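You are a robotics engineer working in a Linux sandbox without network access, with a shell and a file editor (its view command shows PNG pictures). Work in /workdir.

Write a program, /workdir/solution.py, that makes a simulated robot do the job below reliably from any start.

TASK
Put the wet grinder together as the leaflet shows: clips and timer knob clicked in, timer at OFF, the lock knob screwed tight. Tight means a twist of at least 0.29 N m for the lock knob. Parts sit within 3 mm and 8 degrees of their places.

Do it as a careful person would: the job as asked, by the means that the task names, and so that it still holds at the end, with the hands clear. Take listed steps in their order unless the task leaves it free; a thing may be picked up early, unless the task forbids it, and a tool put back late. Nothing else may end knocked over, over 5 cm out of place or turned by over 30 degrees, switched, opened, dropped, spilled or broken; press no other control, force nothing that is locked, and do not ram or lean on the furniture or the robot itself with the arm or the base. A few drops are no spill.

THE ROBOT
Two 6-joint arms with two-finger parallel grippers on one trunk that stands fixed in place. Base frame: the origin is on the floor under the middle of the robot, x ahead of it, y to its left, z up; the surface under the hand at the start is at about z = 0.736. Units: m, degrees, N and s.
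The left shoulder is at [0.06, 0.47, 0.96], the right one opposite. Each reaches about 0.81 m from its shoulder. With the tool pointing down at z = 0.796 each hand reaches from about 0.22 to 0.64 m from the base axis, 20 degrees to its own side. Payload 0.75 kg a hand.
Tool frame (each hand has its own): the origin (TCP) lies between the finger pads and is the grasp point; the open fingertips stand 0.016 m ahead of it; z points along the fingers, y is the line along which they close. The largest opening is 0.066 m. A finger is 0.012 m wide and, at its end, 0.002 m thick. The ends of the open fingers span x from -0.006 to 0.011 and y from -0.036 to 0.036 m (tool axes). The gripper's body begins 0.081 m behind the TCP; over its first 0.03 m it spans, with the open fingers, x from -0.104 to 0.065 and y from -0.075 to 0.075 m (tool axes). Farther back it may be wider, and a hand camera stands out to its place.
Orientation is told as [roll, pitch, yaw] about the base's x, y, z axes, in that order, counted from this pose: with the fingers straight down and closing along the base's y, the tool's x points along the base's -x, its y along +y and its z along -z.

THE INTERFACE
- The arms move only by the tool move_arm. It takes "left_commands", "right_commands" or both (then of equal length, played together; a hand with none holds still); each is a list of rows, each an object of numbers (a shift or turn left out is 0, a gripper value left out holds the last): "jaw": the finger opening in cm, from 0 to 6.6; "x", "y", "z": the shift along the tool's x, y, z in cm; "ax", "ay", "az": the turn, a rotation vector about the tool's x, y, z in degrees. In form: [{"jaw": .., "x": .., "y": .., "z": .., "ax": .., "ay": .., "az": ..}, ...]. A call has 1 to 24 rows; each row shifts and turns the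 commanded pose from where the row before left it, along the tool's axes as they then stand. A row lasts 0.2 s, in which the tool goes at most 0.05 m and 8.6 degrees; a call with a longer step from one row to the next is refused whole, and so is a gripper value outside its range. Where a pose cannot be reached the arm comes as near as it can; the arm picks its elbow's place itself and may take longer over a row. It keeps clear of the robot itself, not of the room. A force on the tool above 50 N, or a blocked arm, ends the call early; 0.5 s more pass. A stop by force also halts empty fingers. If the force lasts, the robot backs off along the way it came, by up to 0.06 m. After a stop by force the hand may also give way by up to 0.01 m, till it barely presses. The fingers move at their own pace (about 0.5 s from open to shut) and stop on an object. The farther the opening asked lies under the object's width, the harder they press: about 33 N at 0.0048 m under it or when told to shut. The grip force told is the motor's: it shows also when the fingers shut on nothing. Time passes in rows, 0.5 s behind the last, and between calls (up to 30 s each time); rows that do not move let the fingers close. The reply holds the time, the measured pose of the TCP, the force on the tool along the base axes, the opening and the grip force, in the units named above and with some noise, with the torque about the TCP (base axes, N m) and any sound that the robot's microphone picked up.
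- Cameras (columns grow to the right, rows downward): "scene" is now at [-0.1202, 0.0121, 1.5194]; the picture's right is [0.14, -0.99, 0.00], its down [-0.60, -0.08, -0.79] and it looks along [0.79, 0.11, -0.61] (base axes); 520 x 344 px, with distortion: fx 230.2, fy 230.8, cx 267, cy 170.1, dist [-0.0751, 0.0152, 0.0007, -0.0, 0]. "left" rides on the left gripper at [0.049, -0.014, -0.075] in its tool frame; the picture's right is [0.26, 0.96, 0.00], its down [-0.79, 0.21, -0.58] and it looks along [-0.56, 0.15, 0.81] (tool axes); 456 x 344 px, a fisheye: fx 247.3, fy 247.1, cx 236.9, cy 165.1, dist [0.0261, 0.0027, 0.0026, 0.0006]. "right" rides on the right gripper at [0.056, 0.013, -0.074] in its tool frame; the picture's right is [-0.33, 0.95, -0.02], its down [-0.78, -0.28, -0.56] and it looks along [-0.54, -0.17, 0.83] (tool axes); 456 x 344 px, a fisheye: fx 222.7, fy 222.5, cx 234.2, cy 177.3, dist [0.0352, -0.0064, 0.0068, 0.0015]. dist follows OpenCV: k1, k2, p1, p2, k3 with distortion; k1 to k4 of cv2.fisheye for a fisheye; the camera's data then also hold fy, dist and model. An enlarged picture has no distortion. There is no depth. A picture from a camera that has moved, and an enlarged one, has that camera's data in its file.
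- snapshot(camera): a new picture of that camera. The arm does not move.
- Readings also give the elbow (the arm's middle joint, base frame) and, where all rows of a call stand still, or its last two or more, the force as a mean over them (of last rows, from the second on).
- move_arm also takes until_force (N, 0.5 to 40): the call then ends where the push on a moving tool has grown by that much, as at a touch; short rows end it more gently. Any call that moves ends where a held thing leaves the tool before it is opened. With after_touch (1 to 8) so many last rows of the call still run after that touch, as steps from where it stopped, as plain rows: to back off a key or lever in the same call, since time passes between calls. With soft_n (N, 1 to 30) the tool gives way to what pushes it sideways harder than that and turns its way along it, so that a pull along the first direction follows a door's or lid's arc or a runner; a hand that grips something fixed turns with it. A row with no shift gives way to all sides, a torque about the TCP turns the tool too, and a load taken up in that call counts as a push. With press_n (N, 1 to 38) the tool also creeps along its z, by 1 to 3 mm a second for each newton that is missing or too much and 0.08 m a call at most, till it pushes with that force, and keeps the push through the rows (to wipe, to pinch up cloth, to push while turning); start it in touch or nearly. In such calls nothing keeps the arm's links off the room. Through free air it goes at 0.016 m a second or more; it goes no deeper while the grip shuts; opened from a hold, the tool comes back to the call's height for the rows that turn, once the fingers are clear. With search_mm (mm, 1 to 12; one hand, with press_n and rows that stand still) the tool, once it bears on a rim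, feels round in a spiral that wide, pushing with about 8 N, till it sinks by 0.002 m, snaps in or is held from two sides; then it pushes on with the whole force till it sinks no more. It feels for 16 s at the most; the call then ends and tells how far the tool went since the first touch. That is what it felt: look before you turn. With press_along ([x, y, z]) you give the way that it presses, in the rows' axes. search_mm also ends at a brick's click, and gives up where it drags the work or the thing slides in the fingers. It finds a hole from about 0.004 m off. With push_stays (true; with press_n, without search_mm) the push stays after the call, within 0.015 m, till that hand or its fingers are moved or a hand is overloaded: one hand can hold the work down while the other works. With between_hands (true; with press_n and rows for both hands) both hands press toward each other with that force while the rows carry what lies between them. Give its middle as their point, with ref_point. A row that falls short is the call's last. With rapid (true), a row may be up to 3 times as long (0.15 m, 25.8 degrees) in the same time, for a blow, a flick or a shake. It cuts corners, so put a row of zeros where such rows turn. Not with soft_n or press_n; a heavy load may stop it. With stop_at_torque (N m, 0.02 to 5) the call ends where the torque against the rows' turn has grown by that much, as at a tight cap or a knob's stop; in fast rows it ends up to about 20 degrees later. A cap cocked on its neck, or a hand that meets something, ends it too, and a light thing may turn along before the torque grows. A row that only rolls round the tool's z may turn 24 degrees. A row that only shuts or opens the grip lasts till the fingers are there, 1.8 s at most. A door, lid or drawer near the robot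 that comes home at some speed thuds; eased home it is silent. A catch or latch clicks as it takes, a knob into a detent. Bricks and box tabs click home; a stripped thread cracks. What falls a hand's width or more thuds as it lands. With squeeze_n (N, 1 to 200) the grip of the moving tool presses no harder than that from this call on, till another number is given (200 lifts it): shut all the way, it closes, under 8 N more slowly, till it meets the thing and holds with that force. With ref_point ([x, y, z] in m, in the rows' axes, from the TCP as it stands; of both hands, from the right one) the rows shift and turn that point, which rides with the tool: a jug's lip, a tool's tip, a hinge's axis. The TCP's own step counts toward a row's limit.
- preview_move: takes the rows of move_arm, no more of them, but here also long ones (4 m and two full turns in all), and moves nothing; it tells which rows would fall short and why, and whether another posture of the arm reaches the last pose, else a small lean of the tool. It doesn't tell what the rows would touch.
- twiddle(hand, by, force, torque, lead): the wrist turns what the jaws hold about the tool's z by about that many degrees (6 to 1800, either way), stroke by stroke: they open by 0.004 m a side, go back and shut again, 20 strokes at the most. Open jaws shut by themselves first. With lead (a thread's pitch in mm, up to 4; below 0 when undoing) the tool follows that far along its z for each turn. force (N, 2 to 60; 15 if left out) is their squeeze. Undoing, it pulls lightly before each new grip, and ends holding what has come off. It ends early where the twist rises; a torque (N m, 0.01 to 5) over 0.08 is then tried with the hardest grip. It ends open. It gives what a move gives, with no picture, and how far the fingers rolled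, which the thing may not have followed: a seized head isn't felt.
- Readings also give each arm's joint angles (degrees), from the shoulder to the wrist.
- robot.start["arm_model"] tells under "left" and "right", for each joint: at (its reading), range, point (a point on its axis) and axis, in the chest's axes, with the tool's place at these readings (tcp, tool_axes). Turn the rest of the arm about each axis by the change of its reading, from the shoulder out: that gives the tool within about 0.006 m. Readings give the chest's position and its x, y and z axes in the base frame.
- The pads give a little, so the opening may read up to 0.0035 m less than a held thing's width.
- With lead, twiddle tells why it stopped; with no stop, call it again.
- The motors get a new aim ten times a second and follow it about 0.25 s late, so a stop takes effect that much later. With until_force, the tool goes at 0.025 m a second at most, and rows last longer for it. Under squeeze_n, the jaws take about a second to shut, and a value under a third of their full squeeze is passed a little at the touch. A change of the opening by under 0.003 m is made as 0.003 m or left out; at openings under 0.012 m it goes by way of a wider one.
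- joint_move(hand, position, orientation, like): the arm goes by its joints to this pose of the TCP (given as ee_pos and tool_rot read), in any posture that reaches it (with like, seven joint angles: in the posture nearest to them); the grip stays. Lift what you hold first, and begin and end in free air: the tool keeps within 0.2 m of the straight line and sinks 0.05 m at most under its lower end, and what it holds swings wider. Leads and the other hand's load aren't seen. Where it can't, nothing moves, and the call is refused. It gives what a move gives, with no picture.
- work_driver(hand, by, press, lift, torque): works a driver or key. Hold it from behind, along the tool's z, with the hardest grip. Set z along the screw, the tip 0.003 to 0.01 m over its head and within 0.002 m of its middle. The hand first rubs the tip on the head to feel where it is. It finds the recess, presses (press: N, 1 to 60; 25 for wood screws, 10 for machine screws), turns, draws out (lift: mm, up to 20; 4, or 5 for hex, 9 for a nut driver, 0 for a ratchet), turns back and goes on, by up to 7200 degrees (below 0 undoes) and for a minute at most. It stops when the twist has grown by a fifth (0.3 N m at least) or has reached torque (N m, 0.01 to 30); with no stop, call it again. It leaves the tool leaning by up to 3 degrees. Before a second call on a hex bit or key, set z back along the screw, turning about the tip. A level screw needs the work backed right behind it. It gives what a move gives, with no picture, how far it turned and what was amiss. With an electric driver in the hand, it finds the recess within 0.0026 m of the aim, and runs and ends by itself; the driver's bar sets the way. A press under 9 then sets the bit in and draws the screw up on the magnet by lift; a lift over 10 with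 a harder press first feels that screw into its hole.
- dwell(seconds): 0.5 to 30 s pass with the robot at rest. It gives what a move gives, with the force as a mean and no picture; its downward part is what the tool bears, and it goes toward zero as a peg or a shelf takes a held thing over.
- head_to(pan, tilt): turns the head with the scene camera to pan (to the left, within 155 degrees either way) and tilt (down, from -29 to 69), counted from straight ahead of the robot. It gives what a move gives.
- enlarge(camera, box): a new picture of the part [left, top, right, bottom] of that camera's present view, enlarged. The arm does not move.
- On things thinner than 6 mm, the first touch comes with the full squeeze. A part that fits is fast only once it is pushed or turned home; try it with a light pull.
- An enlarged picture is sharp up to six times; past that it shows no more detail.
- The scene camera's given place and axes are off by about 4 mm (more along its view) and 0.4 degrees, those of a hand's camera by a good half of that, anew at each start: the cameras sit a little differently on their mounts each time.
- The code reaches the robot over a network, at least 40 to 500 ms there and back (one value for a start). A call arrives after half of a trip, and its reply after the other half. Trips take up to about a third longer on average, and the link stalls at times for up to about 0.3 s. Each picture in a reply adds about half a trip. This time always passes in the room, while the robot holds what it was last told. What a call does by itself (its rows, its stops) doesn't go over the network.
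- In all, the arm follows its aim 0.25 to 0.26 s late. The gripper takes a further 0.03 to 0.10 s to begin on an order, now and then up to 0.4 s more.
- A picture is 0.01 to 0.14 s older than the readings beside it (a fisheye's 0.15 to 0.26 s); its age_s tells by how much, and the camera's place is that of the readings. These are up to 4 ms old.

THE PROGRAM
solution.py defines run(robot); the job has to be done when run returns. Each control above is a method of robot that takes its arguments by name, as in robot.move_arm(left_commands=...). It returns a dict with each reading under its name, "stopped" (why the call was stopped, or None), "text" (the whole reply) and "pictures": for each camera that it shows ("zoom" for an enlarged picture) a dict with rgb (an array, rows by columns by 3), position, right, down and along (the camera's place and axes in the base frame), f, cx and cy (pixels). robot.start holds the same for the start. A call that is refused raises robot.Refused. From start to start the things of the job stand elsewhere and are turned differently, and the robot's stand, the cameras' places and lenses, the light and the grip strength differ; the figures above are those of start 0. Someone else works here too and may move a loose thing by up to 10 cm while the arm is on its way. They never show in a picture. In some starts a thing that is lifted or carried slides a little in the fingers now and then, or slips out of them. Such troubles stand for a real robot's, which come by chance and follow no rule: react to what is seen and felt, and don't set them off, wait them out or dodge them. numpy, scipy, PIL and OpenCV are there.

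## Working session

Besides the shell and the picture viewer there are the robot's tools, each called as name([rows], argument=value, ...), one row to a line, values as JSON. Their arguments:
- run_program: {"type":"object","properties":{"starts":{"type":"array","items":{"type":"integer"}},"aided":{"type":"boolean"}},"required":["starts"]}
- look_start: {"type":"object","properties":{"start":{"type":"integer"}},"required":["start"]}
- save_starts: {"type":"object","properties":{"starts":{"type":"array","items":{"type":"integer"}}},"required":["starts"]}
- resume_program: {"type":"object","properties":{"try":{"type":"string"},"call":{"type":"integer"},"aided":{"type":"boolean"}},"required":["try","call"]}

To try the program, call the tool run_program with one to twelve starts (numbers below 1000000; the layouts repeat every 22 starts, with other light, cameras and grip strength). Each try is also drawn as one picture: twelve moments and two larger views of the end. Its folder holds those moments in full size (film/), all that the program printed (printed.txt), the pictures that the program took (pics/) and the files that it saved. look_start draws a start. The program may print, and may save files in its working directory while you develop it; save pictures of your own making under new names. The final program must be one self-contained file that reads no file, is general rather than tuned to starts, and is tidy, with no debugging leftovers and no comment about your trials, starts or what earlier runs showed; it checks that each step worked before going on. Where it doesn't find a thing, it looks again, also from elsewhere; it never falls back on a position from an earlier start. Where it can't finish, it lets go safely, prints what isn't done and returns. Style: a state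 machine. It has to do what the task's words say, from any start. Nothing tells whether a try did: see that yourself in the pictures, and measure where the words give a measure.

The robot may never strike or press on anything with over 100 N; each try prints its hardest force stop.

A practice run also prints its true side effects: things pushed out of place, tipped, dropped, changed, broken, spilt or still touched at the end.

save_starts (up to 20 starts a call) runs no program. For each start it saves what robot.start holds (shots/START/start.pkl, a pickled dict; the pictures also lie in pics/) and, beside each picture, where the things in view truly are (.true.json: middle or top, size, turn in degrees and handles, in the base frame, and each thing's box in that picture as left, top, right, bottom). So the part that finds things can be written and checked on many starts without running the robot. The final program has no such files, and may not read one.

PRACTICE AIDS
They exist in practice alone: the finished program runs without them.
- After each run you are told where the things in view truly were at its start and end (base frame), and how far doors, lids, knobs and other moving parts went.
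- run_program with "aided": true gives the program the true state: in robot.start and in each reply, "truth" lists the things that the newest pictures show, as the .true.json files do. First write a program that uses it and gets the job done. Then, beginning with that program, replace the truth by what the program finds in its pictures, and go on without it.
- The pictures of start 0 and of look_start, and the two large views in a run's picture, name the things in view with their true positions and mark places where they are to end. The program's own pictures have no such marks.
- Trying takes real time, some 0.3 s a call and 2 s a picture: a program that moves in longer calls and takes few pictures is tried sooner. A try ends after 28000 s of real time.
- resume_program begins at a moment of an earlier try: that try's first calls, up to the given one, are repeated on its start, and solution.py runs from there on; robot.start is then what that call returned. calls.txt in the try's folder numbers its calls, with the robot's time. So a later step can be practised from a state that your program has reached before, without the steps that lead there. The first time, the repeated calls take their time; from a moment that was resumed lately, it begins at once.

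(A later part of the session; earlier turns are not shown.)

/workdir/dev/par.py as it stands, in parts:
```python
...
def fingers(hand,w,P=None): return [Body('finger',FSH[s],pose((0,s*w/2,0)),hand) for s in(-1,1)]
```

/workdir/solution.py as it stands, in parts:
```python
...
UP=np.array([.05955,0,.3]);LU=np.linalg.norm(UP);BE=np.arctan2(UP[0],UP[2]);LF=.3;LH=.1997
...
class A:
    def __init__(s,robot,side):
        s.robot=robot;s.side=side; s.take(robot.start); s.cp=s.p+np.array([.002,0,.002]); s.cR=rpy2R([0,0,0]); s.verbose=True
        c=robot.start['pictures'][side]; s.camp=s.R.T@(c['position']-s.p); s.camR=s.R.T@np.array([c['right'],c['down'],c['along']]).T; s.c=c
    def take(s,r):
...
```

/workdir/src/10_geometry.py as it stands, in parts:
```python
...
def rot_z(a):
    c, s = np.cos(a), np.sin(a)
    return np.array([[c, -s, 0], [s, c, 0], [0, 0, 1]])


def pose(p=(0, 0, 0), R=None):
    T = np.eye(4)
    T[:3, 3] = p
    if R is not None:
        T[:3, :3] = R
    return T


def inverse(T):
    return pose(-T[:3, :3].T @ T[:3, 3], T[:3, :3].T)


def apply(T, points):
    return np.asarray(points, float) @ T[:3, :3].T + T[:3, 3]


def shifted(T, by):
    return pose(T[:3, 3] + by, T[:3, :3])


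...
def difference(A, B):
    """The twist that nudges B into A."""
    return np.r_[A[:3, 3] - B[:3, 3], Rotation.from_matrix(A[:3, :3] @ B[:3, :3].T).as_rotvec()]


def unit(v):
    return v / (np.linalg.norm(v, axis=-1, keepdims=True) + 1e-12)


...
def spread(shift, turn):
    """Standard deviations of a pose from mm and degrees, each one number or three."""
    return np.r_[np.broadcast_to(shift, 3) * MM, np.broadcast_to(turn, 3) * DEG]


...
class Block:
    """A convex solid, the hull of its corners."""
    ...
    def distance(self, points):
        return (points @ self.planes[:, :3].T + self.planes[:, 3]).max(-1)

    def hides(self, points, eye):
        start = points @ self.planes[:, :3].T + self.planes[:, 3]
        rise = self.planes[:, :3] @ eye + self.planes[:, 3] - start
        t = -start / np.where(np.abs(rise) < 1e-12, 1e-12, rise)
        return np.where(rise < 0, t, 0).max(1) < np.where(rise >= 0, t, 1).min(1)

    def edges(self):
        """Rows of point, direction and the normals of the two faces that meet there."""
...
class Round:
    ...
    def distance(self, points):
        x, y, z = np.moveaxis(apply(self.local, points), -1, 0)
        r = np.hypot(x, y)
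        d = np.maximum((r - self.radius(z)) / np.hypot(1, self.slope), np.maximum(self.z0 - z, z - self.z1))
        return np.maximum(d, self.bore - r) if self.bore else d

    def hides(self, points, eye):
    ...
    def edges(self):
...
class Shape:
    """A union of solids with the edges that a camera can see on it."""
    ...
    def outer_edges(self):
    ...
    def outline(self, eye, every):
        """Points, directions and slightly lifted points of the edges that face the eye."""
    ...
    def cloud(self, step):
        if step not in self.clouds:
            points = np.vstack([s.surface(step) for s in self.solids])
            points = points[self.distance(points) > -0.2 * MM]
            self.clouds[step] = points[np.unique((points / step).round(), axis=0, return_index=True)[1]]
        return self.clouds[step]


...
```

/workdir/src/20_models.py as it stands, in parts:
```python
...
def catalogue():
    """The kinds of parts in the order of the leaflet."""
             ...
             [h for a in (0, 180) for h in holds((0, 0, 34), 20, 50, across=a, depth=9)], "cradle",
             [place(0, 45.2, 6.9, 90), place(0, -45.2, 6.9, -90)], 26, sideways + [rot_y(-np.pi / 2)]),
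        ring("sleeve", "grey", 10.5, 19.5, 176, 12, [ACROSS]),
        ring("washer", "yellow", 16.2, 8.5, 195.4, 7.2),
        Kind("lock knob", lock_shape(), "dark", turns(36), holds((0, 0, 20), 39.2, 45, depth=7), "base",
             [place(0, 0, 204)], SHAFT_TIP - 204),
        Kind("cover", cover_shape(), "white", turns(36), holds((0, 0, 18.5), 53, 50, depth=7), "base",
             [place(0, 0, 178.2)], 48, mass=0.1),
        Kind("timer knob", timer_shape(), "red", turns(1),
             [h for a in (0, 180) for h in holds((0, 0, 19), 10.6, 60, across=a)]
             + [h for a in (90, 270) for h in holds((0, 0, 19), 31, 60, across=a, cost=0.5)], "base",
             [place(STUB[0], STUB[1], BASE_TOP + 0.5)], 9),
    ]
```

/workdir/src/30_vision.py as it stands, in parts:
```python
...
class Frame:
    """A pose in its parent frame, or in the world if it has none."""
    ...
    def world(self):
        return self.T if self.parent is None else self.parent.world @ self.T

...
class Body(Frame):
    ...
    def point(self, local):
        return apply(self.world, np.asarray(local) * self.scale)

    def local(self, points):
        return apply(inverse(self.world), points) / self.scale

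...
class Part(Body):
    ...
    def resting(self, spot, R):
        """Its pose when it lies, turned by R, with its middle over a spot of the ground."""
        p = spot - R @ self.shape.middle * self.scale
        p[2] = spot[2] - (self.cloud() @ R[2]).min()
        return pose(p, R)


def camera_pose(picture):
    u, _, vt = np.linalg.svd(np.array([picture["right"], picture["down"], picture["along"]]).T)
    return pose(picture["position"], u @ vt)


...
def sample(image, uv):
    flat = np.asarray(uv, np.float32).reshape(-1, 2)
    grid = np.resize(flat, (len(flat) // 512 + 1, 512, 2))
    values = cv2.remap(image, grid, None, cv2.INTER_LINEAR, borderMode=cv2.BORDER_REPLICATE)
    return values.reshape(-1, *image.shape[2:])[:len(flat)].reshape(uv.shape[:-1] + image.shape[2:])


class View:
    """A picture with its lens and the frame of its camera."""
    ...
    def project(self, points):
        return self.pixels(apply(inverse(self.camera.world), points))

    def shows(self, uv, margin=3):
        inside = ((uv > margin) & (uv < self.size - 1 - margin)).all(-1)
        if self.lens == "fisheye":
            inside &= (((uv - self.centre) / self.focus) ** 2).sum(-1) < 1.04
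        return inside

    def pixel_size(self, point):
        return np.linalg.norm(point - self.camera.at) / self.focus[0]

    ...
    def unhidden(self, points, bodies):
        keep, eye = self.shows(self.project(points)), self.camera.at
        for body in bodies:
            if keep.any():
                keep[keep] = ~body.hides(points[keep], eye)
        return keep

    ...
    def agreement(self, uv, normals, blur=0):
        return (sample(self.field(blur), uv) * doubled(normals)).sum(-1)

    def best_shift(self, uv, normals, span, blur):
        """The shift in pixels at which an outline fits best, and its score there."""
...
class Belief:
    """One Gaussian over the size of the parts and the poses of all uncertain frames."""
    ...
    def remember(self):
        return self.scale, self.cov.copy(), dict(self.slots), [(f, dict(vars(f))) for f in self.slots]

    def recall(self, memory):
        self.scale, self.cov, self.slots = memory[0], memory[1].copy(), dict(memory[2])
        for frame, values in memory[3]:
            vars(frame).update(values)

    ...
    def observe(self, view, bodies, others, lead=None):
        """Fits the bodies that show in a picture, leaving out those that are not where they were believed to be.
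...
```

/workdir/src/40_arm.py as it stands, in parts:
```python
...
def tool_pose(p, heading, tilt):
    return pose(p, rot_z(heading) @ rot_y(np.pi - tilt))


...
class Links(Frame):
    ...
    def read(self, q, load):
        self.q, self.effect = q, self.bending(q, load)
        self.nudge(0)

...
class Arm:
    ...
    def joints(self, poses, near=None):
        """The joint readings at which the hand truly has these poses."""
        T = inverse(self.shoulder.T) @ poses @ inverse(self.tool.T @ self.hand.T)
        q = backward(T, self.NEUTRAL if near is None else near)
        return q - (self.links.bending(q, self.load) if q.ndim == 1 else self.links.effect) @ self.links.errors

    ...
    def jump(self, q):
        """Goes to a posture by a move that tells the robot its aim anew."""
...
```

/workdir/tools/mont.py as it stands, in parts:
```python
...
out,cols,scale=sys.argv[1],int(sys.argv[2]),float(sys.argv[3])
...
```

```bash
cd /workdir && cat > src/50_scene.py <<'E'


# ---------------------------------------------------------------- finding things

CELL = 4 * MM
GRID = np.stack(np.meshgrid(np.arange(0.18, 0.92, CELL), np.arange(-0.64, 0.64, CELL), 0.0, indexing="ij"), -1)[:, :, 0]
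CUBE = np.array([(x, y, z) for x in (-1, 1) for y in (-1, 1) for z in (-1, 1)])


class Palette:
    """Sorts colours by their log ratios of red and of blue to green."""
    NAMES = ("wood", "table", "grey", "yellow", "red", "blue", "green")

    def __init__(self):
        self.centres = np.array([(0.23, -0.45), (-0.16, -0.16), (0.03, -0.08), (0.27, -1.15), (0.85, -0.25),
                                 (-0.42, 0.38), (-0.46, -0.55)])
        self.widths = np.array([(0.07, 0.1), (0.06, 0.08), (0.06, 0.08), (0.1, 0.3), (0.25, 0.3), (0.2, 0.2), (0.15, 0.15)])
        self.wood_light = 165.0

    def classify(self, rgb):
        tone = np.log(rgb + 5)
        hue = tone[..., [0, 2]] - tone[..., 1:2]
        odds = np.exp(-0.5 * (((hue[..., None, :] - self.centres) / self.widths) ** 2).sum(-1)) / self.widths.prod(1)
        return hue, odds / (odds.sum(-1, keepdims=True) + 1e-9)

    def adapt(self, rgb):
        """Takes on the light and the colour cast of a picture of the table."""
        rgb = rgb[rgb.max(-1) > 70]
        for _ in range(3):
            hue, shares = self.classify(rgb)
            for k in range(3):
                self.centres[k] = np.average(hue, axis=0, weights=shares[:, k] + 1e-9)
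        self.wood_light = np.average(rgb.max(-1), weights=shares[:, 0] + 1e-9)

    def share(self, colour, rgb):
        shares = self.classify(rgb)[1]
        low, high = {"dark": (-1, 0.55), "grey": (0.2, 1.1), "white": (0.62, 9)}.get(colour, (None, None))
        if low is None:
            return shares[..., self.NAMES.index(colour)]
        light = rgb.max(-1) / self.wood_light
        return shares[..., 2] * np.clip(0.5 + 4 * np.minimum(light - low, high - light), 0, 1)


class Eye:
    """A camera that takes whole and enlarged pictures."""

    def __init__(self, robot, name, camera):
        self.robot, self.name, self.camera = robot, name, camera
        self.lens = View(robot.start["pictures"][name], camera)

    def whole(self):
        return View(self.robot.snapshot(camera=self.name)["pictures"][self.name], self.camera)

    def zoom(self, points):
        uv = self.lens.project(points)
        low = np.clip(uv.min(0), 0, self.lens.size - 30)
        high = np.clip(uv.max(0), low + 30, self.lens.size)
        reply = self.robot.enlarge(camera=self.name, box=np.r_[low, high].tolist())
        return View(reply["pictures"]["zoom"], self.camera)

    def close_up(self, point, radius):
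        return self.zoom(point + radius * (CUBE * [1, 1, 0]) @ self.camera.world[:3, :3].T)


class Scene:
    """Where the table, the boards and the parts are."""

    def __init__(self, robot, belief, arms):
        self.robot, self.belief, self.arms = robot, belief, arms
        self.parts = [Part(kind) for kind in catalogue() for _ in range(max(1, len(kind.seats)))]
        self.base, self.drum, self.cradle = (self.named(name)[0] for name in ("base", "drum", "cradle"))
        self.table = Body(Shape(box(100, 1200, -900, 900, -200, 0, drawn=False)))
        belief.put(self.table, None, pose((0, 0, 0.74)), spread((0, 0, 8), 0))
        self.deck = Body(DECK)
        self.boards = []
        self.front = None  # the table's near edge, as a line that gives x for y
        self.palette = Palette()
        self.head = Eye(robot, "scene", Frame())
        self.eyes = {arm: Eye(robot, arm.side, arm.camera) for arm in arms}

    def named(self, name):
        return [part for part in self.parts if part.name == name]

    def known(self, *without):
        return [part for part in self.parts if part.found and part not in without]

    def screens(self):
        """All that can stand in the way of a look."""
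        return self.known() + [body for arm in self.arms for body in arm.fingers]

    def obstacles(self, *without):
        return self.known(*without) + self.boards + [self.table, self.deck]

    def ground(self, points, part=None):
        """The points let down onto what is under them."""
        points = np.array(points, float)
        points[..., 2] = self.table.at[2]
        tops = [(board, BOARD) for board in self.boards]
        tops += [(body, top) for body, top in ((self.base, BASE_TOP), (self.drum, 9)) if body in self.known(part)]
        for body, top in tops:
            height = body.point(top * MM * UP)[2]
            points[body.distance(points * [1, 1, 0] + (height - 4 * MM) * UP, MM) < 0, 2] = height
        return points

    # the table and the boards

    def overview(self):
        return self.head.zoom(GRID[[0, -1]][:, [0, 160, -1]].reshape(-1, 3) + (self.table.at[2] + 0.02) * UP)

    def survey(self):
        self.robot.head_to(pan=0, tilt=47)
        told = camera_pose(self.robot.snapshot(camera="scene")["pictures"]["scene"])
        self.belief.put(self.head.camera, None, told, spread(5, 0.4))
        wide = self.overview()
        self.palette.adapt(sample(wide.rgb, wide.project(self.ground(GRID[30:140, 40:-40]))))
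        self.map_table(wide)
        self.search(self.head, wide)
        self.map_table(wide)

    def map_table(self, view):
        level = GRID + self.table.at[2] * UP
        rgb = sample(view.rgb, view.project(level))
        green = self.palette.share("table", rgb) > 0.5
        green &= rgb[..., 1] > 0.62 * np.median(rgb[green, 1])
        green = cv2.morphologyEx(green.astype(np.uint8), cv2.MORPH_OPEN, np.ones((2, 7)))
        self.table_area = cv2.fillConvexPoly(0 * green, cv2.convexHull(cv2.findNonZero(green)), 1) > 0
        y, x = GRID[0, 60:-60, 1], GRID[self.table_area.argmax(0)[60:-60], 0, 0]
        self.front = np.polyfit(y, x, 1)

        wood = self.palette.share("wood", sample(view.rgb, view.project(level + BOARD * MM * UP))) > 0.5
        wood = cv2.morphologyEx((wood & self.table_area).astype(np.uint8), cv2.MORPH_OPEN, np.ones((3, 3)))
        self.boards = []
        for side in (-1, 1):
            cells = GRID[(wood > 0) & (side * (GRID[..., 1] - self.corridor(wood)) > 0)]
            if len(cells) > 300:
                corners = cv2.boxPoints(cv2.minAreaRect(np.float32(cells[:, :2] / MM)))
                shape = Shape(Block([(x, y, z) for x, y in corners for z in (0, BOARD)], drawn=False))
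                self.boards.append(Body(shape, parent=self.table))

    @staticmethod
    def corridor(wood):
        """The y that parts the wood into a left and a right board."""
        y, split = GRID[wood > 0, 1], 0.0
        for _ in range(5):
            if y.min() < split < y.max():
                split = (np.percentile(y[y < split], 90) + np.percentile(y[y > split], 10)) / 2
        return split

    # parts

    def candidates(self, part, view):
        """Spots of the ground, best first, over which a patch has the part's colour and size."""
        ground = self.ground(GRID, part)
        level = ground + min(1.4 * part.shape.half.min(), BASE_TOP * MM) * UP
        share = self.palette.share(part.kind.colour, sample(view.rgb, view.project(level))) * self.table_area
        likely = share > 0.05
        behind = level[likely] + (level[likely] - view.camera.at) * ((level - ground)[likely, 2:] - 3 * MM) / (
            view.camera.at[2] - level[likely, 2:])
        share[likely] *= view.unhidden(behind, self.screens())
        width = np.sqrt(part.shape.half[0] * part.shape.half[1]) / CELL
        patch = cv2.GaussianBlur(share, (0, 0), 0.6 * width) - 0.8 * cv2.GaussianBlur(share, (0, 0), 1.5 * width)
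        peaks = (patch == cv2.dilate(patch, np.ones((5, 5)))) & (patch > max(0.04, 0.25 * patch.max()))
        return ground[peaks][np.argsort(-patch[peaks])[:5]]

    def guesses(self, part, view, spot):
        """Poses near a spot, best first, in which the part's outline meets edges."""
        pixel, reach, scored = view.pixel_size(spot), part.shape.reach, []
        blur = float(np.clip(round(0.03 * reach / pixel), 1, 5))
        for rest in part.kind.rests:
            same = [a for a in (10, 180, 360) if np.isclose(
                rest @ part.kind.alike[:, :3, :3], rot_z(a * DEG) @ rest).all((1, 2)).any()][0]
            for yaw in np.arange(0, same, 6 if reach > 0.08 else 12):
                part.T = part.resting(spot, rot_z(yaw * DEG) @ rest)
                _, uv, normals = view.outline(part, self.known(), 2 * blur + 1)
                if len(uv) > 10:
                    shift, score = view.best_shift(uv, normals, int((8 * MM + 0.4 * reach) / pixel), blur)
                    moved = view.project(part.middle + np.diag([MM, MM, 0]))
                    by = np.linalg.solve((moved[:2] - moved[2]).T / MM, shift)
                    scored.append((score, shifted(part.T, np.r_[by, 0])))
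        best = []
        for score, T in sorted(scored, key=lambda entry: -entry[0]):
            if all(np.linalg.norm(difference(T, other)[3:]) > 40 * DEG for other in best):
                best.append(T)
        return best[:3]

    def try_pose(self, part, view, T):
        """Fits the part from a pose on the ground; gives how well edges and colour bear it out."""
        around = self.ground(apply(T, part.shape.middle) + 12 * MM * CUBE, part)[:, 2]
        rise = 6 if np.ptp(around) > MM else 1.5 if part.name == "stone" else 0.4
        self.belief.put(part, self.table, inverse(self.table.T) @ T, spread((20, 20, rise), (0.3, 0.3, 15)))
        match, = self.belief.fit([(view, part)], self.screens(), (9, 6, 4, 3, 2)[2 * (part.shape.reach < 0.08):])
        points, eye = part.cloud() / part.scale, part.local(view.camera.at)
        points = part.point(points[~part.shape.hides(points + MM * unit(eye - points), eye)])
        uv = view.project(points[view.unhidden(points, self.screens())])
        colour = self.palette.share(part.kind.colour, sample(view.rgb, uv)).sum() / (len(uv) + 1)
        return match.score * match.count / (match.count + 4) * min(1.0, colour / 0.4)

    def search(self, eye, wide):
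        """Looks for all the parts that are missing."""
        views = []
        for part in sorted((p for p in self.parts if not p.found), key=lambda p: -p.shape.reach):
            best, reach = (0.4, None, None), part.shape.reach
            for spot in self.candidates(part, wide):
                middle = spot + part.shape.half[2] * UP
                radius = max(1.15 * reach, 0.15 * np.linalg.norm(middle - eye.camera.at))
                view = next((v for v, r in views if r < 1.4 * radius
                             and v.shows(v.project(middle), 1.1 * reach / v.pixel_size(middle))), None)
                if view is None:
                    view = eye.close_up(middle, radius)
                    views.append((view, radius))
                part.parent, part.scale = None, self.belief.scale
                for T in self.guesses(part, view, spot):
                    memory = self.belief.remember()
                    best = max(best, (self.try_pose(part, view, T), view, T), key=lambda entry: entry[0])
                    self.belief.recall(memory)
                if best[0] > 0.55:
                    break
            if best[1]:
                self.try_pose(part, *best[1:])
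                self.read_mark(part, best[1])
                part.found = True

    def read_mark(self, part, view):
        """Turns the timer knob round if its white mark shows on the other half of its fin."""
        if part.name == "timer knob":
            points = part.point([(s * x * MM, 0, 24.6 * MM) for s in (1, -1) for x in range(5, 12)])
            if view.unhidden(points, self.screens()).all() and unit(part.local(view.camera.at))[2] > 0.4:
                ahead, behind = sample(view.rgb, view.project(points))[:, 1].reshape(2, -1).mean(1)
                if behind > 1.25 * ahead:
                    part.T = part.T @ pose(R=rot_z(np.pi))

    # looking from a hand

    def calibrate_camera(self, arm):
        """Finds how the camera sits on its hand from where it shows the fingers."""
        view = self.eyes[arm].lens
        self.belief.fit([(view, finger) for finger in arm.fingers], arm.fingers, (10, 7, 5, 3, 2))

    def look(self, arm, view=None, lead=None):
        """Updates the belief from a picture of a hand's camera; gives the matches by body."""
        view = view or self.eyes[arm].whole()
        return self.belief.observe(view, self.known(), self.screens(), lead)
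E
cat > tools/build.py <<'E'
import glob,sys
s=''.join(open(f).read() for f in sorted(glob.glob('/workdir/src/*.py')))
for f in sys.argv[1:]: s+='\n\n'+open(f).read()
open('/workdir/solution.py','w').write(s)
compile(s,'solution.py','exec');print(len(s.splitlines()),'lines')
E
cat > dev/hook.py <<'E'
import pickle,time,os,sys,traceback
np.set_printoptions(suppress=True,linewidth=200,precision=3)
def overlay(view,bodies,others,k=1.5,label=''):
    im=cv2.resize(cv2.cvtColor(view.raw,cv2.COLOR_RGB2BGR),None,fx=k,fy=k,interpolation=cv2.INTER_CUBIC)
    for b in bodies:
        _,uv,n=view.outline(b,others,gap=2.5)
        if len(uv):
            for p,s in zip((uv+.5)*k-.5,view.agreement(uv,n)): cv2.circle(im,(int(p[0]*8),int(p[1]*8)),6,(0,255,0) if s>.3 else (255,0,255),-1,cv2.LINE_AA,3)
    cv2.putText(im,label,(2,14),0,.5,(0,0,0),3);cv2.putText(im,label,(2,14),0,.5,(0,255,255))
    return im
_vi=View.__init__
def _vinit(self,picture,camera): _vi(self,picture,camera);self.raw=np.asarray(picture['rgb'],np.uint8)
View.__init__=_vinit
TRUE={'grinder motor base':'base','drive coupling':'coupling','grinder drum':'drum','seal collar':'collar','roller cradle':'cradle','roller stone':'stone','batter wiper':'wiper','thrust washer':'washer','drum cover':'cover','axle clip':'clip','lock knob':'lock knob','timer knob':'timer knob','pressure sleeve':'sleeve'}
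E
cat > dev/t1.py <<'E'
def run(robot):
    t0=time.process_time();B=Belief();arms=[Arm(robot,s,B) for s in('left','right')];S=Scene(robot,B,arms);print('init',time.process_time()-t0)
    V=[];_z=Eye.zoom
    def z(self,p): v=_z(self,p);V.append(v);return v
    Eye.zoom=z;_t=Scene.try_pose;SC={}
    def tp(self,part,view,T): s=_t(self,part,view,T);SC.setdefault(part,[]).append(round(s,2));return s
    Scene.try_pose=tp
    for a in arms:
        M=a.camera.T;S.calibrate_camera(a);print(difference(a.camera.T,M)/spread(1,1))
    for a in arms: a.jump(a.joints(tool_pose((.25,a.sign*.44,1.08),0,0)))
    S.survey();print('cpu',time.process_time()-t0,'scale',B.scale,'table',S.table.at[2],S.front,[v.size.tolist() for v in V])
    T=[t for t in robot.snapshot(camera='scene')['truth'] if t['name'] in TRUE]
    for p in S.parts:
        e=[p.middle-t['centre'] for t in T if TRUE[t['name']]==p.name]
        print(p.name,p.found,[float(x) for x in SC.get(p,[])],(min(e,key=np.linalg.norm)*1000).round() if e else None)
    for b in S.boards: b.shape.solids[0].drawn=True;b.shape.lines=b.shape.outer_edges()
    for i,v in enumerate(V):
        im=overlay(v,S.known()+S.boards,S.screens())
        y=np.linspace(-.5,.5,40)
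        for p in v.project(np.c_[np.polyval(S.front,y),y,0*y+S.table.at[2]])*1.5: cv2.circle(im,(int(p[0]),int(p[1])),2,(0,255,255),-1)
        cv2.imwrite('v%02d.jpg'%i,im)
E
python tools/build.py dev/hook.py dev/t1.py; cat tools/mont.py
```

```text
1320 lines
import sys
from PIL import Image, ImageDraw
# usage: mont.py out cols scale files...
out,cols,scale=sys.argv[1],int(sys.argv[2]),float(sys.argv[3])
fs=sys.argv[4:]
ims=[Image.open(f).convert('RGB') for f in fs]
ims=[i.resize((int(i.width*scale),int(i.height*scale)),Image.BICUBIC) for i in ims]
w=max(i.width for i in ims);h=max(i.height for i in ims)
W=Image.new('RGB',(w*cols,h*((len(ims)+cols-1)//cols)))
for k,i in enumerate(ims):
    d=ImageDraw.Draw(i); t='/'.join(fs[k].split('/')[-3:]).replace('/pics','').replace('.png','')
    d.rectangle([0,0,6*len(t)+2,11],fill=(0,0,0)); d.text((1,0),t,fill=(255,255,0))
    W.paste(i,(w*(k%cols),h*(k//cols)))
W.save(out)
```

run_program(starts=[0], aided=true)

```text
start 0: the program ran to its end; ended at 15 s after 13 calls; force stops 0; side effects: none; picture: runs/014_start0/film.png
truly, at the start (base frame, m): grinder motor base middle [0.596, 0.03, 0.845], turned -89.0 degrees; drive coupling middle [0.418, -0.153, 0.751], turned 49.0 degrees; grinder drum middle [0.5, 0.331, 0.791], turned 11.0 degrees; seal collar middle [0.384, -0.247, 0.75], turned -4.0 degrees; roller cradle middle [0.687, -0.236, 0.778], turned 76.0 degrees; roller stone middle [0.562, -0.151, 0.773], turned 152.0 degrees; batter wiper middle [0.704, -0.355, 0.767], turned 80.0 degrees; roller stone middle [0.557, -0.284, 0.773], turned 85.0 degrees; batter wiper middle [0.514, -0.353, 0.767], turned 113.0 degrees; thrust washer middle [0.4, -0.288, 0.75], turned -83.0 degrees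; drum cover middle [0.767, 0.286, 0.759], turned -15.0 degrees; axle clip middle [0.439, -0.21, 0.75], turned 93.0 degrees; axle clip middle [0.478, -0.256, 0.75], turned -153.0 degrees; lock knob middle [0.419, -0.365, 0.76], turned -104.0 degrees; timer knob middle [0.45, -0.307, 0.758], turned 152.0 degrees; parts board middle [0.558, -0.279, 0.743], turned -93.0 degrees
truly, at the end (base frame, m): grinder motor base middle [0.596, 0.03, 0.845], turned -89.0 degrees; drive coupling middle [0.418, -0.153, 0.751], turned 49.0 degrees; grinder drum middle [0.5, 0.331, 0.791], turned 11.0 degrees; seal collar middle [0.384, -0.247, 0.75], turned -4.0 degrees; roller cradle middle [0.687, -0.236, 0.778], turned 76.0 degrees; roller stone middle [0.562, -0.151, 0.773], turned 152.0 degrees; batter wiper middle [0.704, -0.355, 0.767], turned 80.0 degrees; roller stone middle [0.557, -0.284, 0.773], turned 85.0 degrees; batter wiper middle [0.514, -0.353, 0.767], turned 113.0 degrees; thrust washer middle [0.4, -0.288, 0.75], turned -83.0 degrees; drum cover middle [0.767, 0.286, 0.759], turned -15.0 degrees; axle clip middle [0.439, -0.21, 0.75], turned 93.0 degrees; axle clip middle [0.478, -0.256, 0.75], turned -153.0 degrees; lock knob middle [0.419, -0.365, 0.76], turned -104.0 degrees; timer knob middle [0.45, -0.307, 0.758], turned 152.0 degrees
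init 1.023568657
[ 1.344  1.114  0.323  0.09   0.007 -0.084]
[-1.476  0.572 -0.241 -0.145 -0.012  0.092]
cpu 7.587418884000001 scale 0.9968423384991489 table 0.7380654743929793 [0.047 0.32 ] [[520, 347], [520, 347], [520, 347], [520, 347], [520, 347], [520, 347], [520, 347], [520, 347]]
base True [0.84, 0.75, 0.45, 0.84] [-10.  -1.   1.]
coupling True [0.87, 0.87] [-4. -2.  3.]
drum True [0.82, 0.82] [-10.  -5.   1.]
collar True [0.84, 0.84] [ 1. -3. -2.]
cradle False [0.08, 0.06, 0.06, 0.11, 0.05, 0.03, 0.2, 0.13, 0.12, 0.18, 0.06, 0.14, 0.21, 0.12, 0.08] [ 174. -119.   -8.]
stone True [0.55, 0.38, 0.36, 0.55] [-4.  1.  3.]
stone True [0.65, 0.4, 0.29, 0.65] [-5. -1.  2.]
clip True [0.59, 0.4, 0.38, 0.59] [-3. -1.  2.]
clip True [0.61, 0.41, 0.07, 0.61] [-2. -1.  2.]
wiper True [0.76, 0.26, 0.49, 0.76] [-1. -0.  2.]
wiper True [0.73, 0.43, 0.07, 0.73] [ 9. -3. -8.]
sleeve True [0.29, 0.41, 0.27, 0.3, 0.25, 0.27, 0.48, 0.29, 0.27, 0.44, 0.26, 0.29, 0.47, 0.28, 0.28, 0.48] None
washer True [0.81, 0.81] [-2. -1.  2.]
lock knob True [0.76, 0.76] [-2. -1.  2.]
cover True [0.18, 0.22, 0.82, 0.82] [-13.  -2.   1.]
timer knob True [0.73, 0.72, 0.53, 0.73] [-3. -1.  2.]
```

```bash
cd /workdir; python tools/mont.py /tmp/a.png 3 0.68 runs/014_start0/v*.jpg
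```

```text
(no output)
```

View /tmp/a.png

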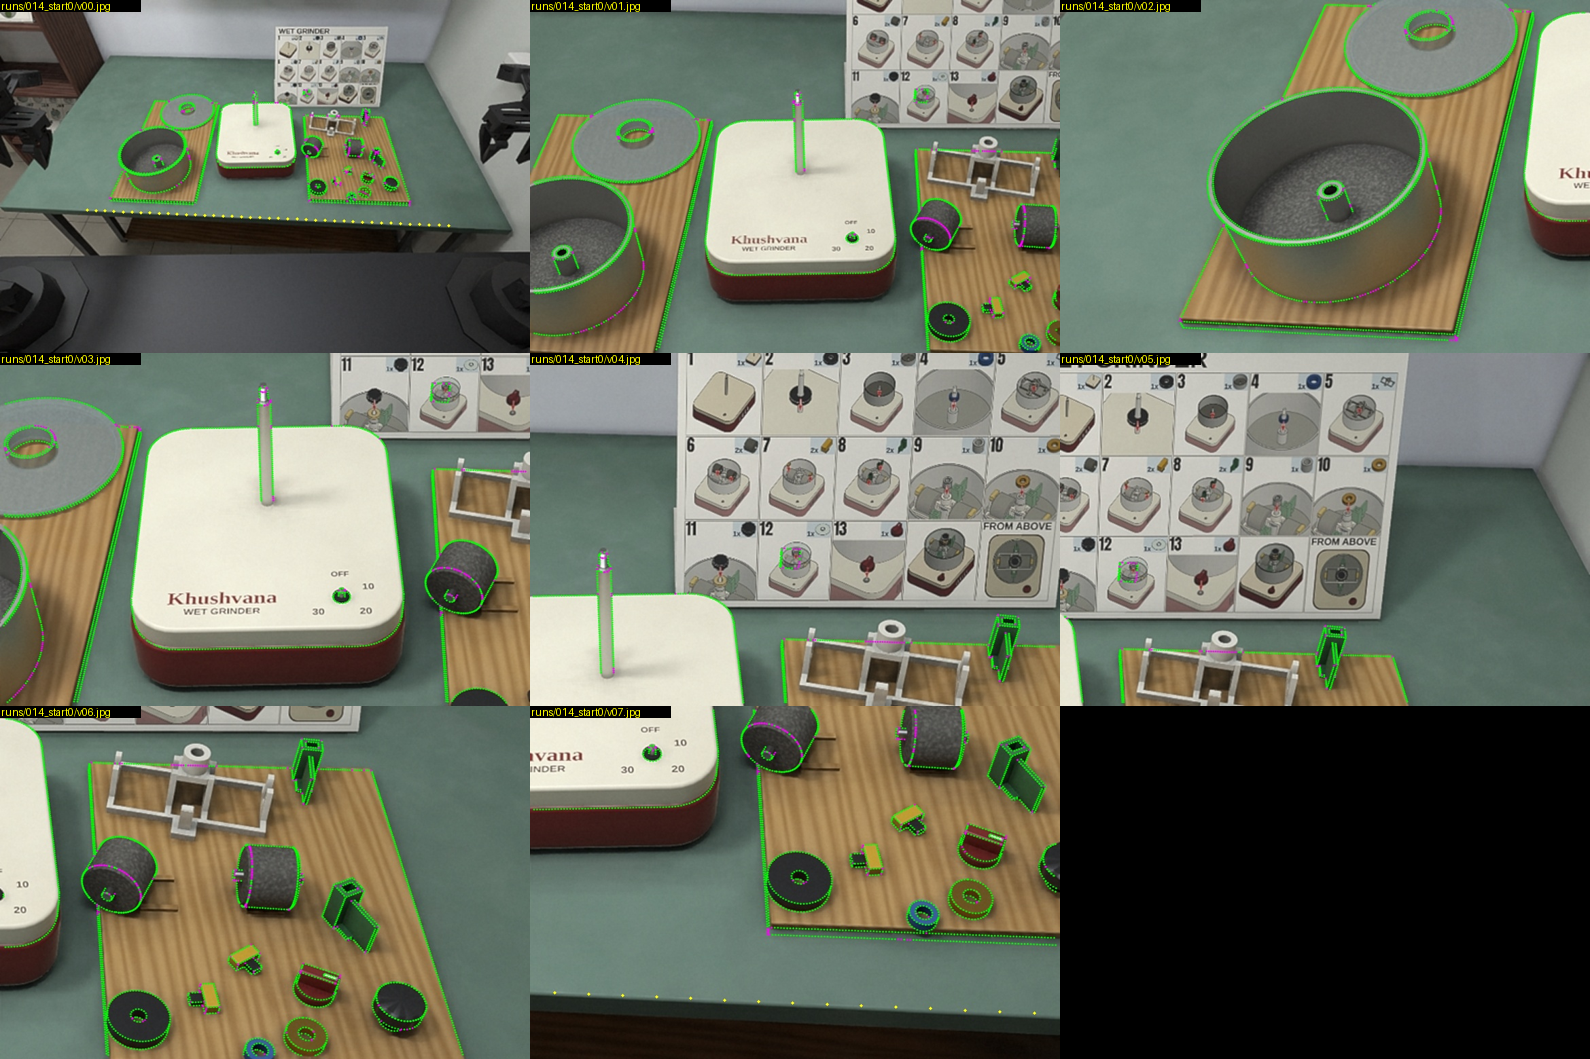

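```bash
cd /workdir && cat > tools/rep.py <<'E'
def rep(f,*pairs):
    f='/workdir/'+f;s=open(f).read()
    for a,b in zip(pairs[::2],pairs[1::2]):
        assert s.count(a)==1,(f,s.count(a),a[:80])
        s=s.replace(a,b)
    open(f,'w').write(s)
def between(f,a,b,new):
    f='/workdir/'+f;s=open(f).read();assert s.count(a)==1,(f,s.count(a),a);i=s.index(a);j=s.index(b,i+len(a)) if b else len(s)
    open(f,'w').write(s[:i]+new+s[j:])
E
PYTHONPATH=tools python - <<'E'
from rep import *
between('src/50_scene.py','    def ground(self','    # the table and the boards','''    def supports(self, part):
        """What the part can lie on, from the table up, each with its height."""
        tops = [(self.table, 0)] + [(board, BOARD) for board in self.boards]
        tops += [(body, top) for body, top in ((self.base, BASE_TOP), (self.drum, 9)) if body in self.known(part)]
        return [(body, body.point(top * MM * UP)[2]) for body, top in tops]

    def ground(self, points, part=None):
        """The points let down onto what is under them."""
        points = np.array(points, float)
        for body, height in self.supports(part):
            points[body.distance(points * [1, 1, 0] + (height - 4 * MM) * UP, 5 * MM) < 3 * MM, 2] = height
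        return points

    def grounded(self, part, T, eye):
        """A pose moved along the line of sight onto the highest support that is then under it."""
        middle, bottom = apply(T, part.shape.middle), apply(T, part.cloud())[:, 2].min()
        for _, height in self.supports(part)[::-1]:
            shift = (middle - eye) * (height - bottom) / (middle - eye)[2]
            if abs(self.ground([middle + shift], part)[0, 2] - height) < MM:
                break
        return shifted(T, shift)

''')
between('src/50_scene.py','    def candidates(self','    def guesses','''    def unexplained(self, part, view):
        """Marks the pixels that show something on the table which is not known and not much larger than the part."""
        ground = self.ground(GRID, part) + 3 * MM * UP
        rgb = sample(view.rgb, view.project(ground))
        strange = self.palette.share("wood", rgb) + self.palette.share("table", rgb) < 0.7
        strange[strange] = view.unhidden(ground[strange], self.screens())
        size = max(20, int(2.6 * part.shape.half[:2].min() / CELL))
        large = cv2.blur(np.float32(strange & (ground[..., 2] < self.table.at[2] + 0.016)), (size, size)) > 0.85
        return ground, strange & self.table_area & ~cv2.dilate(np.uint8(large), np.ones((size + 2, size + 2))).astype(bool)

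    def candidates(self, part, view):
        """Spots of the ground, best first, over which a patch has the part's colour and size."""
        ground, strange = self.unexplained(part, view)
        share = self.palette.share(part.kind.colour, sample(view.rgb, view.project(ground))) * strange
        width = np.sqrt(part.shape.half[0] * part.shape.half[1]) / CELL
        patch = cv2.GaussianBlur(share, (0, 0), 0.6 * width) - 0.8 * cv2.GaussianBlur(share, (0, 0), 1.5 * width)
        peaks = (patch == cv2.dilate(patch, np.ones((5, 5)))) & (patch > max(0.03, 0.2 * patch.max()))
        spots = ground[peaks][np.argsort(-patch[peaks])[:5]] - 3 * MM * UP
        sight = view.camera.at - spots
        return spots + sight * [1, 1, 0] / sight[:, 2:] * min(part.shape.half.min(), BASE_TOP * MM)

''')
rep('src/50_scene.py','''        return best[:3]
''','''        return [self.grounded(part, T, view.camera.at) for T in best[:3]]
''','''        """Marks the pixels that show something on the table which is not known and not much larger than the part."""''','''        """The ground's cells, and those in front of which is something unknown and not much larger than the part."""''',
'+ 12 * MM * CUBE, part)','+ 6 * MM * CUBE, part)')
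rep('dev/t1.py',"""        print(p.name,p.found,[float(x) for x in SC.get(p,[])],(min(e,key=np.linalg.norm)*1000).round() if e else None)
""","""        print(p.name,p.found,max(SC.get(p,[0])),len(SC.get(p,[])),(min(e,key=np.linalg.norm)*1000).round().astype(int).tolist() if e else None,end='; ')
    S.head.close_up(np.array([S.cradle.at[0]+.2,S.cradle.at[1]+.03,.85]),.2)
""",",[v.size.tolist() for v in V])",",len(V))")
E
python tools/build.py dev/hook.py dev/t1.py
```

```text
1339 lines
```

run_program(starts=[0,1,4,9], aided=true)

```text
start 0: the program ran to its end; ended at 16 s after 14 calls; force stops 0; side effects: none; picture: runs/015_start0/film.png
truly, at the start (base frame, m): grinder motor base middle [0.596, 0.03, 0.845], turned -89.0 degrees; drive coupling middle [0.418, -0.153, 0.751], turned 49.0 degrees; grinder drum middle [0.5, 0.331, 0.791], turned 11.0 degrees; seal collar middle [0.384, -0.247, 0.75], turned -4.0 degrees; roller cradle middle [0.687, -0.236, 0.778], turned 76.0 degrees; roller stone middle [0.562, -0.151, 0.773], turned 152.0 degrees; batter wiper middle [0.704, -0.355, 0.767], turned 80.0 degrees; roller stone middle [0.557, -0.284, 0.773], turned 85.0 degrees; batter wiper middle [0.514, -0.353, 0.767], turned 113.0 degrees; thrust washer middle [0.4, -0.288, 0.75], turned -83.0 degrees; drum cover middle [0.767, 0.286, 0.759], turned -15.0 degrees; axle clip middle [0.439, -0.21, 0.75], turned 93.0 degrees; axle clip middle [0.478, -0.256, 0.75], turned -153.0 degrees; lock knob middle [0.419, -0.365, 0.76], turned -104.0 degrees; timer knob middle [0.45, -0.307, 0.758], turned 152.0 degrees; parts board middle [0.558, -0.279, 0.743], turned -93.0 degrees
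truly, at the end (base frame, m): grinder motor base middle [0.596, 0.03, 0.845], turned -89.0 degrees; drive coupling middle [0.418, -0.153, 0.751], turned 49.0 degrees; grinder drum middle [0.5, 0.331, 0.791], turned 11.0 degrees; seal collar middle [0.384, -0.247, 0.75], turned -4.0 degrees; roller cradle middle [0.687, -0.236, 0.778], turned 76.0 degrees; roller stone middle [0.562, -0.151, 0.773], turned 152.0 degrees; batter wiper middle [0.704, -0.355, 0.767], turned 80.0 degrees; roller stone middle [0.557, -0.284, 0.773], turned 85.0 degrees; batter wiper middle [0.514, -0.353, 0.767], turned 113.0 degrees; thrust washer middle [0.4, -0.288, 0.75], turned -83.0 degrees; drum cover middle [0.767, 0.286, 0.759], turned -15.0 degrees; axle clip middle [0.439, -0.21, 0.75], turned 93.0 degrees; axle clip middle [0.478, -0.256, 0.75], turned -153.0 degrees; lock knob middle [0.419, -0.365, 0.76], turned -104.0 degrees; timer knob middle [0.45, -0.307, 0.758], turned 152.0 degrees
init 1.211513115
[ 1.344  1.114  0.323  0.09   0.007 -0.084]
[-1.476  0.572 -0.241 -0.145 -0.012  0.092]
cpu 7.77954185 scale 0.9964270057170674 table 0.7379725699795747 [0.048 0.32 ] 8
base False 0.16 9 [-157, -270, 9]; coupling True 0.87 2 [-4, -1, 3]; drum True 0.83 2 [-9, -4, 1]; collar True 0.84 2 [-2, -1, 3]; cradle True 0.71 4 [-4, 2, 1]; stone True 0.67 4 [-5, 0, 2]; stone True 0.56 4 [-3, 1, 3]; clip True 0.6 4 [-2, -1, 2]; clip True 0.62 4 [-2, -1, 2]; wiper True 0.76 4 [-1, 0, 2]; wiper True 0.69 7 [-2, 2, 2]; sleeve False 0.25 15 [154, -79, 2]; washer True 0.79 2 [-2, -1, 2]; lock knob True 0.76 2 [-1, -1, 2]; cover True 0.82 2 [-12, -2, 1]; timer knob True 0.72 4 [-2, 0, 2];

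start 1: the program ran to its end; ended at 13 s after 13 calls; force stops 0; side effects: none; picture: runs/015_start1/film.png
truly, at the start (base frame, m): grinder motor base middle [0.552, 0.001, 0.847], turned 101.0 degrees; drive coupling middle [0.389, -0.302, 0.754], turned -85.0 degrees; grinder drum middle [0.405, 0.322, 0.793], turned 167.0 degrees; seal collar middle [0.489, -0.312, 0.753], turned 4.0 degrees; roller cradle middle [0.688, -0.251, 0.78], turned -126.0 degrees; roller stone middle [0.552, -0.254, 0.776], turned -76.0 degrees; batter wiper middle [0.709, -0.368, 0.769], turned 136.0 degrees; roller stone middle [0.573, -0.351, 0.775], turned 104.0 degrees; batter wiper middle [0.587, -0.411, 0.769], turned 87.0 degrees; thrust washer middle [0.439, -0.411, 0.752], turned 4.0 degrees; drum cover middle [0.682, 0.271, 0.761], turned 150.0 degrees; axle clip middle [0.443, -0.353, 0.753], turned -46.0 degrees; axle clip middle [0.545, -0.443, 0.753], turned 51.0 degrees; lock knob middle [0.438, -0.49, 0.762], turned 125.0 degrees; timer knob middle [0.508, -0.374, 0.76], turned 121.0 degrees; parts board middle [0.572, -0.347, 0.745], turned -76.0 degrees
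truly, at the end (base frame, m): grinder motor base middle [0.552, 0.001, 0.847], turned 101.0 degrees; drive coupling middle [0.389, -0.302, 0.754], turned -85.0 degrees; grinder drum middle [0.405, 0.322, 0.793], turned 167.0 degrees; seal collar middle [0.489, -0.312, 0.753], turned 4.0 degrees; roller cradle middle [0.688, -0.251, 0.78], turned -126.0 degrees; roller stone middle [0.552, -0.254, 0.776], turned -76.0 degrees; batter wiper middle [0.709, -0.368, 0.769], turned 136.0 degrees; roller stone middle [0.573, -0.351, 0.775], turned 104.0 degrees; batter wiper middle [0.587, -0.411, 0.769], turned 87.0 degrees; thrust washer middle [0.439, -0.411, 0.752], turned 4.0 degrees; drum cover middle [0.682, 0.271, 0.761], turned 150.0 degrees; axle clip middle [0.443, -0.353, 0.753], turned -46.0 degrees; axle clip middle [0.545, -0.443, 0.753], turned 51.0 degrees; lock knob middle [0.438, -0.49, 0.762], turned 125.0 degrees; timer knob middle [0.508, -0.374, 0.76], turned 121.0 degrees
init 0.945620716
[-0.342  1.421  0.442 -0.018  0.091  0.021]
[ 1.849  2.052 -2.984 -0.191  0.147  0.117]
cpu 7.287864330000001 scale 1.0005788190241605 table 0.7407164981356951 [-0.103  0.302] 7
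base False 0.28 9 [-184, 248, 12]; coupling True 0.88 2 [-5, -1, 2]; drum True 0.85 2 [-5, -6, 2]; collar True 0.82 2 [-6, -1, 2]; cradle True 0.7 4 [-8, -2, 2]; stone True 0.65 4 [-7, -1, 4]; stone True 0.62 4 [-7, -2, 3]; clip True 0.64 4 [-6, -1, 2]; clip True 0.71 4 [-5, -1, 2]; wiper True 0.71 4 [-8, -1, 3]; wiper True 0.74 4 [-7, -1, 3]; sleeve False 0.35 15 None; washer True 0.79 2 [-6, -1, 3]; lock knob True 0.73 2 [-6, -1, 3]; cover True 0.83 2 [-9, -6, 2]; timer knob True 0.71 4 [-7, -1, 3];

start 4: the program ran to its end; ended at 15 s after 14 calls; force stops 0; side effects: none; picture: runs/015_start4/film.png
truly, at the start (base frame, m): grinder motor base middle [0.493, 0.037, 0.844], turned -83.0 degrees; drive coupling middle [0.333, -0.192, 0.75], turned 93.0 degrees; grinder drum middle [0.396, 0.334, 0.788], turned 142.0 degrees; seal collar middle [0.449, -0.215, 0.75], turned 175.0 degrees; roller cradle middle [0.636, -0.195, 0.777], turned -54.0 degrees; roller stone middle [0.51, -0.176, 0.773], turned -80.0 degrees; batter wiper middle [0.627, -0.323, 0.766], turned 101.0 degrees; roller stone middle [0.525, -0.279, 0.772], turned 100.0 degrees; batter wiper middle [0.544, -0.372, 0.766], turned 122.0 degrees; thrust washer middle [0.378, -0.326, 0.749], turned -137.0 degrees; drum cover middle [0.696, 0.332, 0.756], turned 132.0 degrees; axle clip middle [0.425, -0.17, 0.756], turned -25.0 degrees; axle clip middle [0.356, -0.256, 0.75], turned -77.0 degrees; lock knob middle [0.405, -0.382, 0.759], turned -122.0 degrees; timer knob middle [0.442, -0.337, 0.757], turned 168.0 degrees; parts board middle [0.525, -0.274, 0.741], turned -80.0 degrees
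truly, at the end (base frame, m): grinder motor base middle [0.493, 0.037, 0.844], turned -83.0 degrees; drive coupling middle [0.333, -0.192, 0.75], turned 93.0 degrees; grinder drum middle [0.396, 0.334, 0.788], turned 142.0 degrees; seal collar middle [0.449, -0.215, 0.75], turned 175.0 degrees; roller cradle middle [0.636, -0.195, 0.777], turned -54.0 degrees; roller stone middle [0.51, -0.176, 0.773], turned -80.0 degrees; batter wiper middle [0.627, -0.323, 0.766], turned 101.0 degrees; roller stone middle [0.525, -0.279, 0.772], turned 100.0 degrees; batter wiper middle [0.544, -0.372, 0.766], turned 122.0 degrees; thrust washer middle [0.378, -0.326, 0.749], turned -137.0 degrees; drum cover middle [0.696, 0.332, 0.756], turned 132.0 degrees; axle clip middle [0.425, -0.17, 0.756], turned -25.0 degrees; axle clip middle [0.356, -0.256, 0.75], turned -77.0 degrees; lock knob middle [0.405, -0.382, 0.759], turned -122.0 degrees; timer knob middle [0.442, -0.337, 0.757], turned 168.0 degrees; parts board middle [0.512, 0.323, 0.739], turned -89.0 degrees
init 1.21696663
[-0.903  0.675 -0.37   0.068  0.094 -0.043]
[-3.603 -2.258  2.109  0.099 -0.127 -0.029]
cpu 7.875896349 scale 0.9947859802798138 table 0.7390268838275051 [-0.029  0.266] 8
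base False 0.13 9 [37, -279, 13]; coupling True 0.87 2 [-3, -2, 5]; drum True 0.85 2 [-1, -12, 5]; collar True 0.85 2 [-5, -3, 4]; cradle True 0.69 4 [-9, -5, 3]; stone True 0.65 4 [-8, -3, 5]; stone True 0.55 16 [-7, -4, 4]; clip True 0.55 4 [-4, -4, 4]; clip True 0.68 4 [-4, -2, 3]; wiper True 0.78 4 [-8, -1, 4]; wiper True 0.7 4 [-10, -3, 4]; sleeve False 0.31 15 None; washer True 0.82 2 [-5, -1, 4]; lock knob True 0.77 2 [-6, 0, 4]; cover True 0.81 2 [-9, -15, 5]; timer knob True 0.74 4 [-6, -1, 4];

start 9: the program ran to its end; ended at 12 s after 13 calls; force stops 0; side effects: none; picture: runs/015_start9/film.png
truly, at the start (base frame, m): grinder motor base middle [0.464, -0.025, 0.851], turned -105.0 degrees; drive coupling middle [0.319, -0.24, 0.756], turned 156.0 degrees; grinder drum middle [0.374, 0.299, 0.795], turned -61.0 degrees; seal collar middle [0.306, -0.312, 0.755], turned 138.0 degrees; roller cradle middle [0.594, -0.287, 0.783], turned 132.0 degrees; roller stone middle [0.469, -0.258, 0.778], turned 94.0 degrees; batter wiper middle [0.614, -0.399, 0.772], turned 120.0 degrees; roller stone middle [0.475, -0.333, 0.779], turned 80.0 degrees; batter wiper middle [0.425, -0.375, 0.772], turned 2.0 degrees; thrust washer middle [0.301, -0.396, 0.755], turned -64.0 degrees; drum cover middle [0.64, 0.259, 0.763], turned -22.0 degrees; axle clip middle [0.368, -0.277, 0.762], turned 25.0 degrees; axle clip middle [0.404, -0.306, 0.762], turned 40.0 degrees; lock knob middle [0.331, -0.439, 0.765], turned 145.0 degrees; timer knob middle [0.365, -0.399, 0.763], turned -122.0 degrees; parts board middle [0.474, -0.347, 0.747], turned -86.0 degrees
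truly, at the end (base frame, m): grinder motor base middle [0.464, -0.025, 0.851], turned -105.0 degrees; drive coupling middle [0.319, -0.24, 0.756], turned 156.0 degrees; grinder drum middle [0.374, 0.299, 0.795], turned -61.0 degrees; seal collar middle [0.306, -0.312, 0.755], turned 138.0 degrees; roller cradle middle [0.594, -0.287, 0.783], turned 132.0 degrees; roller stone middle [0.469, -0.258, 0.778], turned 94.0 degrees; batter wiper middle [0.614, -0.399, 0.772], turned 120.0 degrees; roller stone middle [0.475, -0.333, 0.779], turned 80.0 degrees; batter wiper middle [0.425, -0.375, 0.772], turned 2.0 degrees; thrust washer middle [0.301, -0.396, 0.755], turned -64.0 degrees; drum cover middle [0.64, 0.259, 0.763], turned -22.0 degrees; axle clip middle [0.368, -0.277, 0.762], turned 25.0 degrees; axle clip middle [0.404, -0.306, 0.762], turned 40.0 degrees; lock knob middle [0.331, -0.439, 0.765], turned 145.0 degrees; timer knob middle [0.365, -0.399, 0.763], turned -122.0 degrees; parts board middle [0.474, -0.347, 0.747], turned -86.0 degrees
init 1.089363101
[-3.219 -0.25   0.32   0.021  0.028 -0.07 ]
[ 1.371 -1.146  3.045  0.357  0.076 -0.748]
cpu 6.8313732719999996 scale 1.0194132833171046 table 0.742099909294408 [0.016 0.233] 7
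base False 0.15 6 [22, -258, 10]; coupling True 0.87 2 [-7, 0, 2]; drum True 0.85 2 [-7, -1, 2]; collar True 0.86 2 [-6, 1, 2]; cradle True 0.67 4 [-8, 1, 1]; stone True 0.64 4 [-7, 1, 2]; stone True 0.68 4 [-7, 1, 2]; clip True 0.6 4 [-6, 1, 2]; clip True 0.61 4 [-7, 2, 2]; wiper True 0.65 4 [-8, 1, 2]; wiper True 0.79 4 [-6, 1, 2]; sleeve False 0.33 15 None; washer True 0.88 2 [-6, 1, 1]; lock knob True 0.78 2 [-7, 1, 1]; cover True 0.81 2 [-10, -1, 2]; timer knob True 0.73 4 [-6, 1, 2];
```

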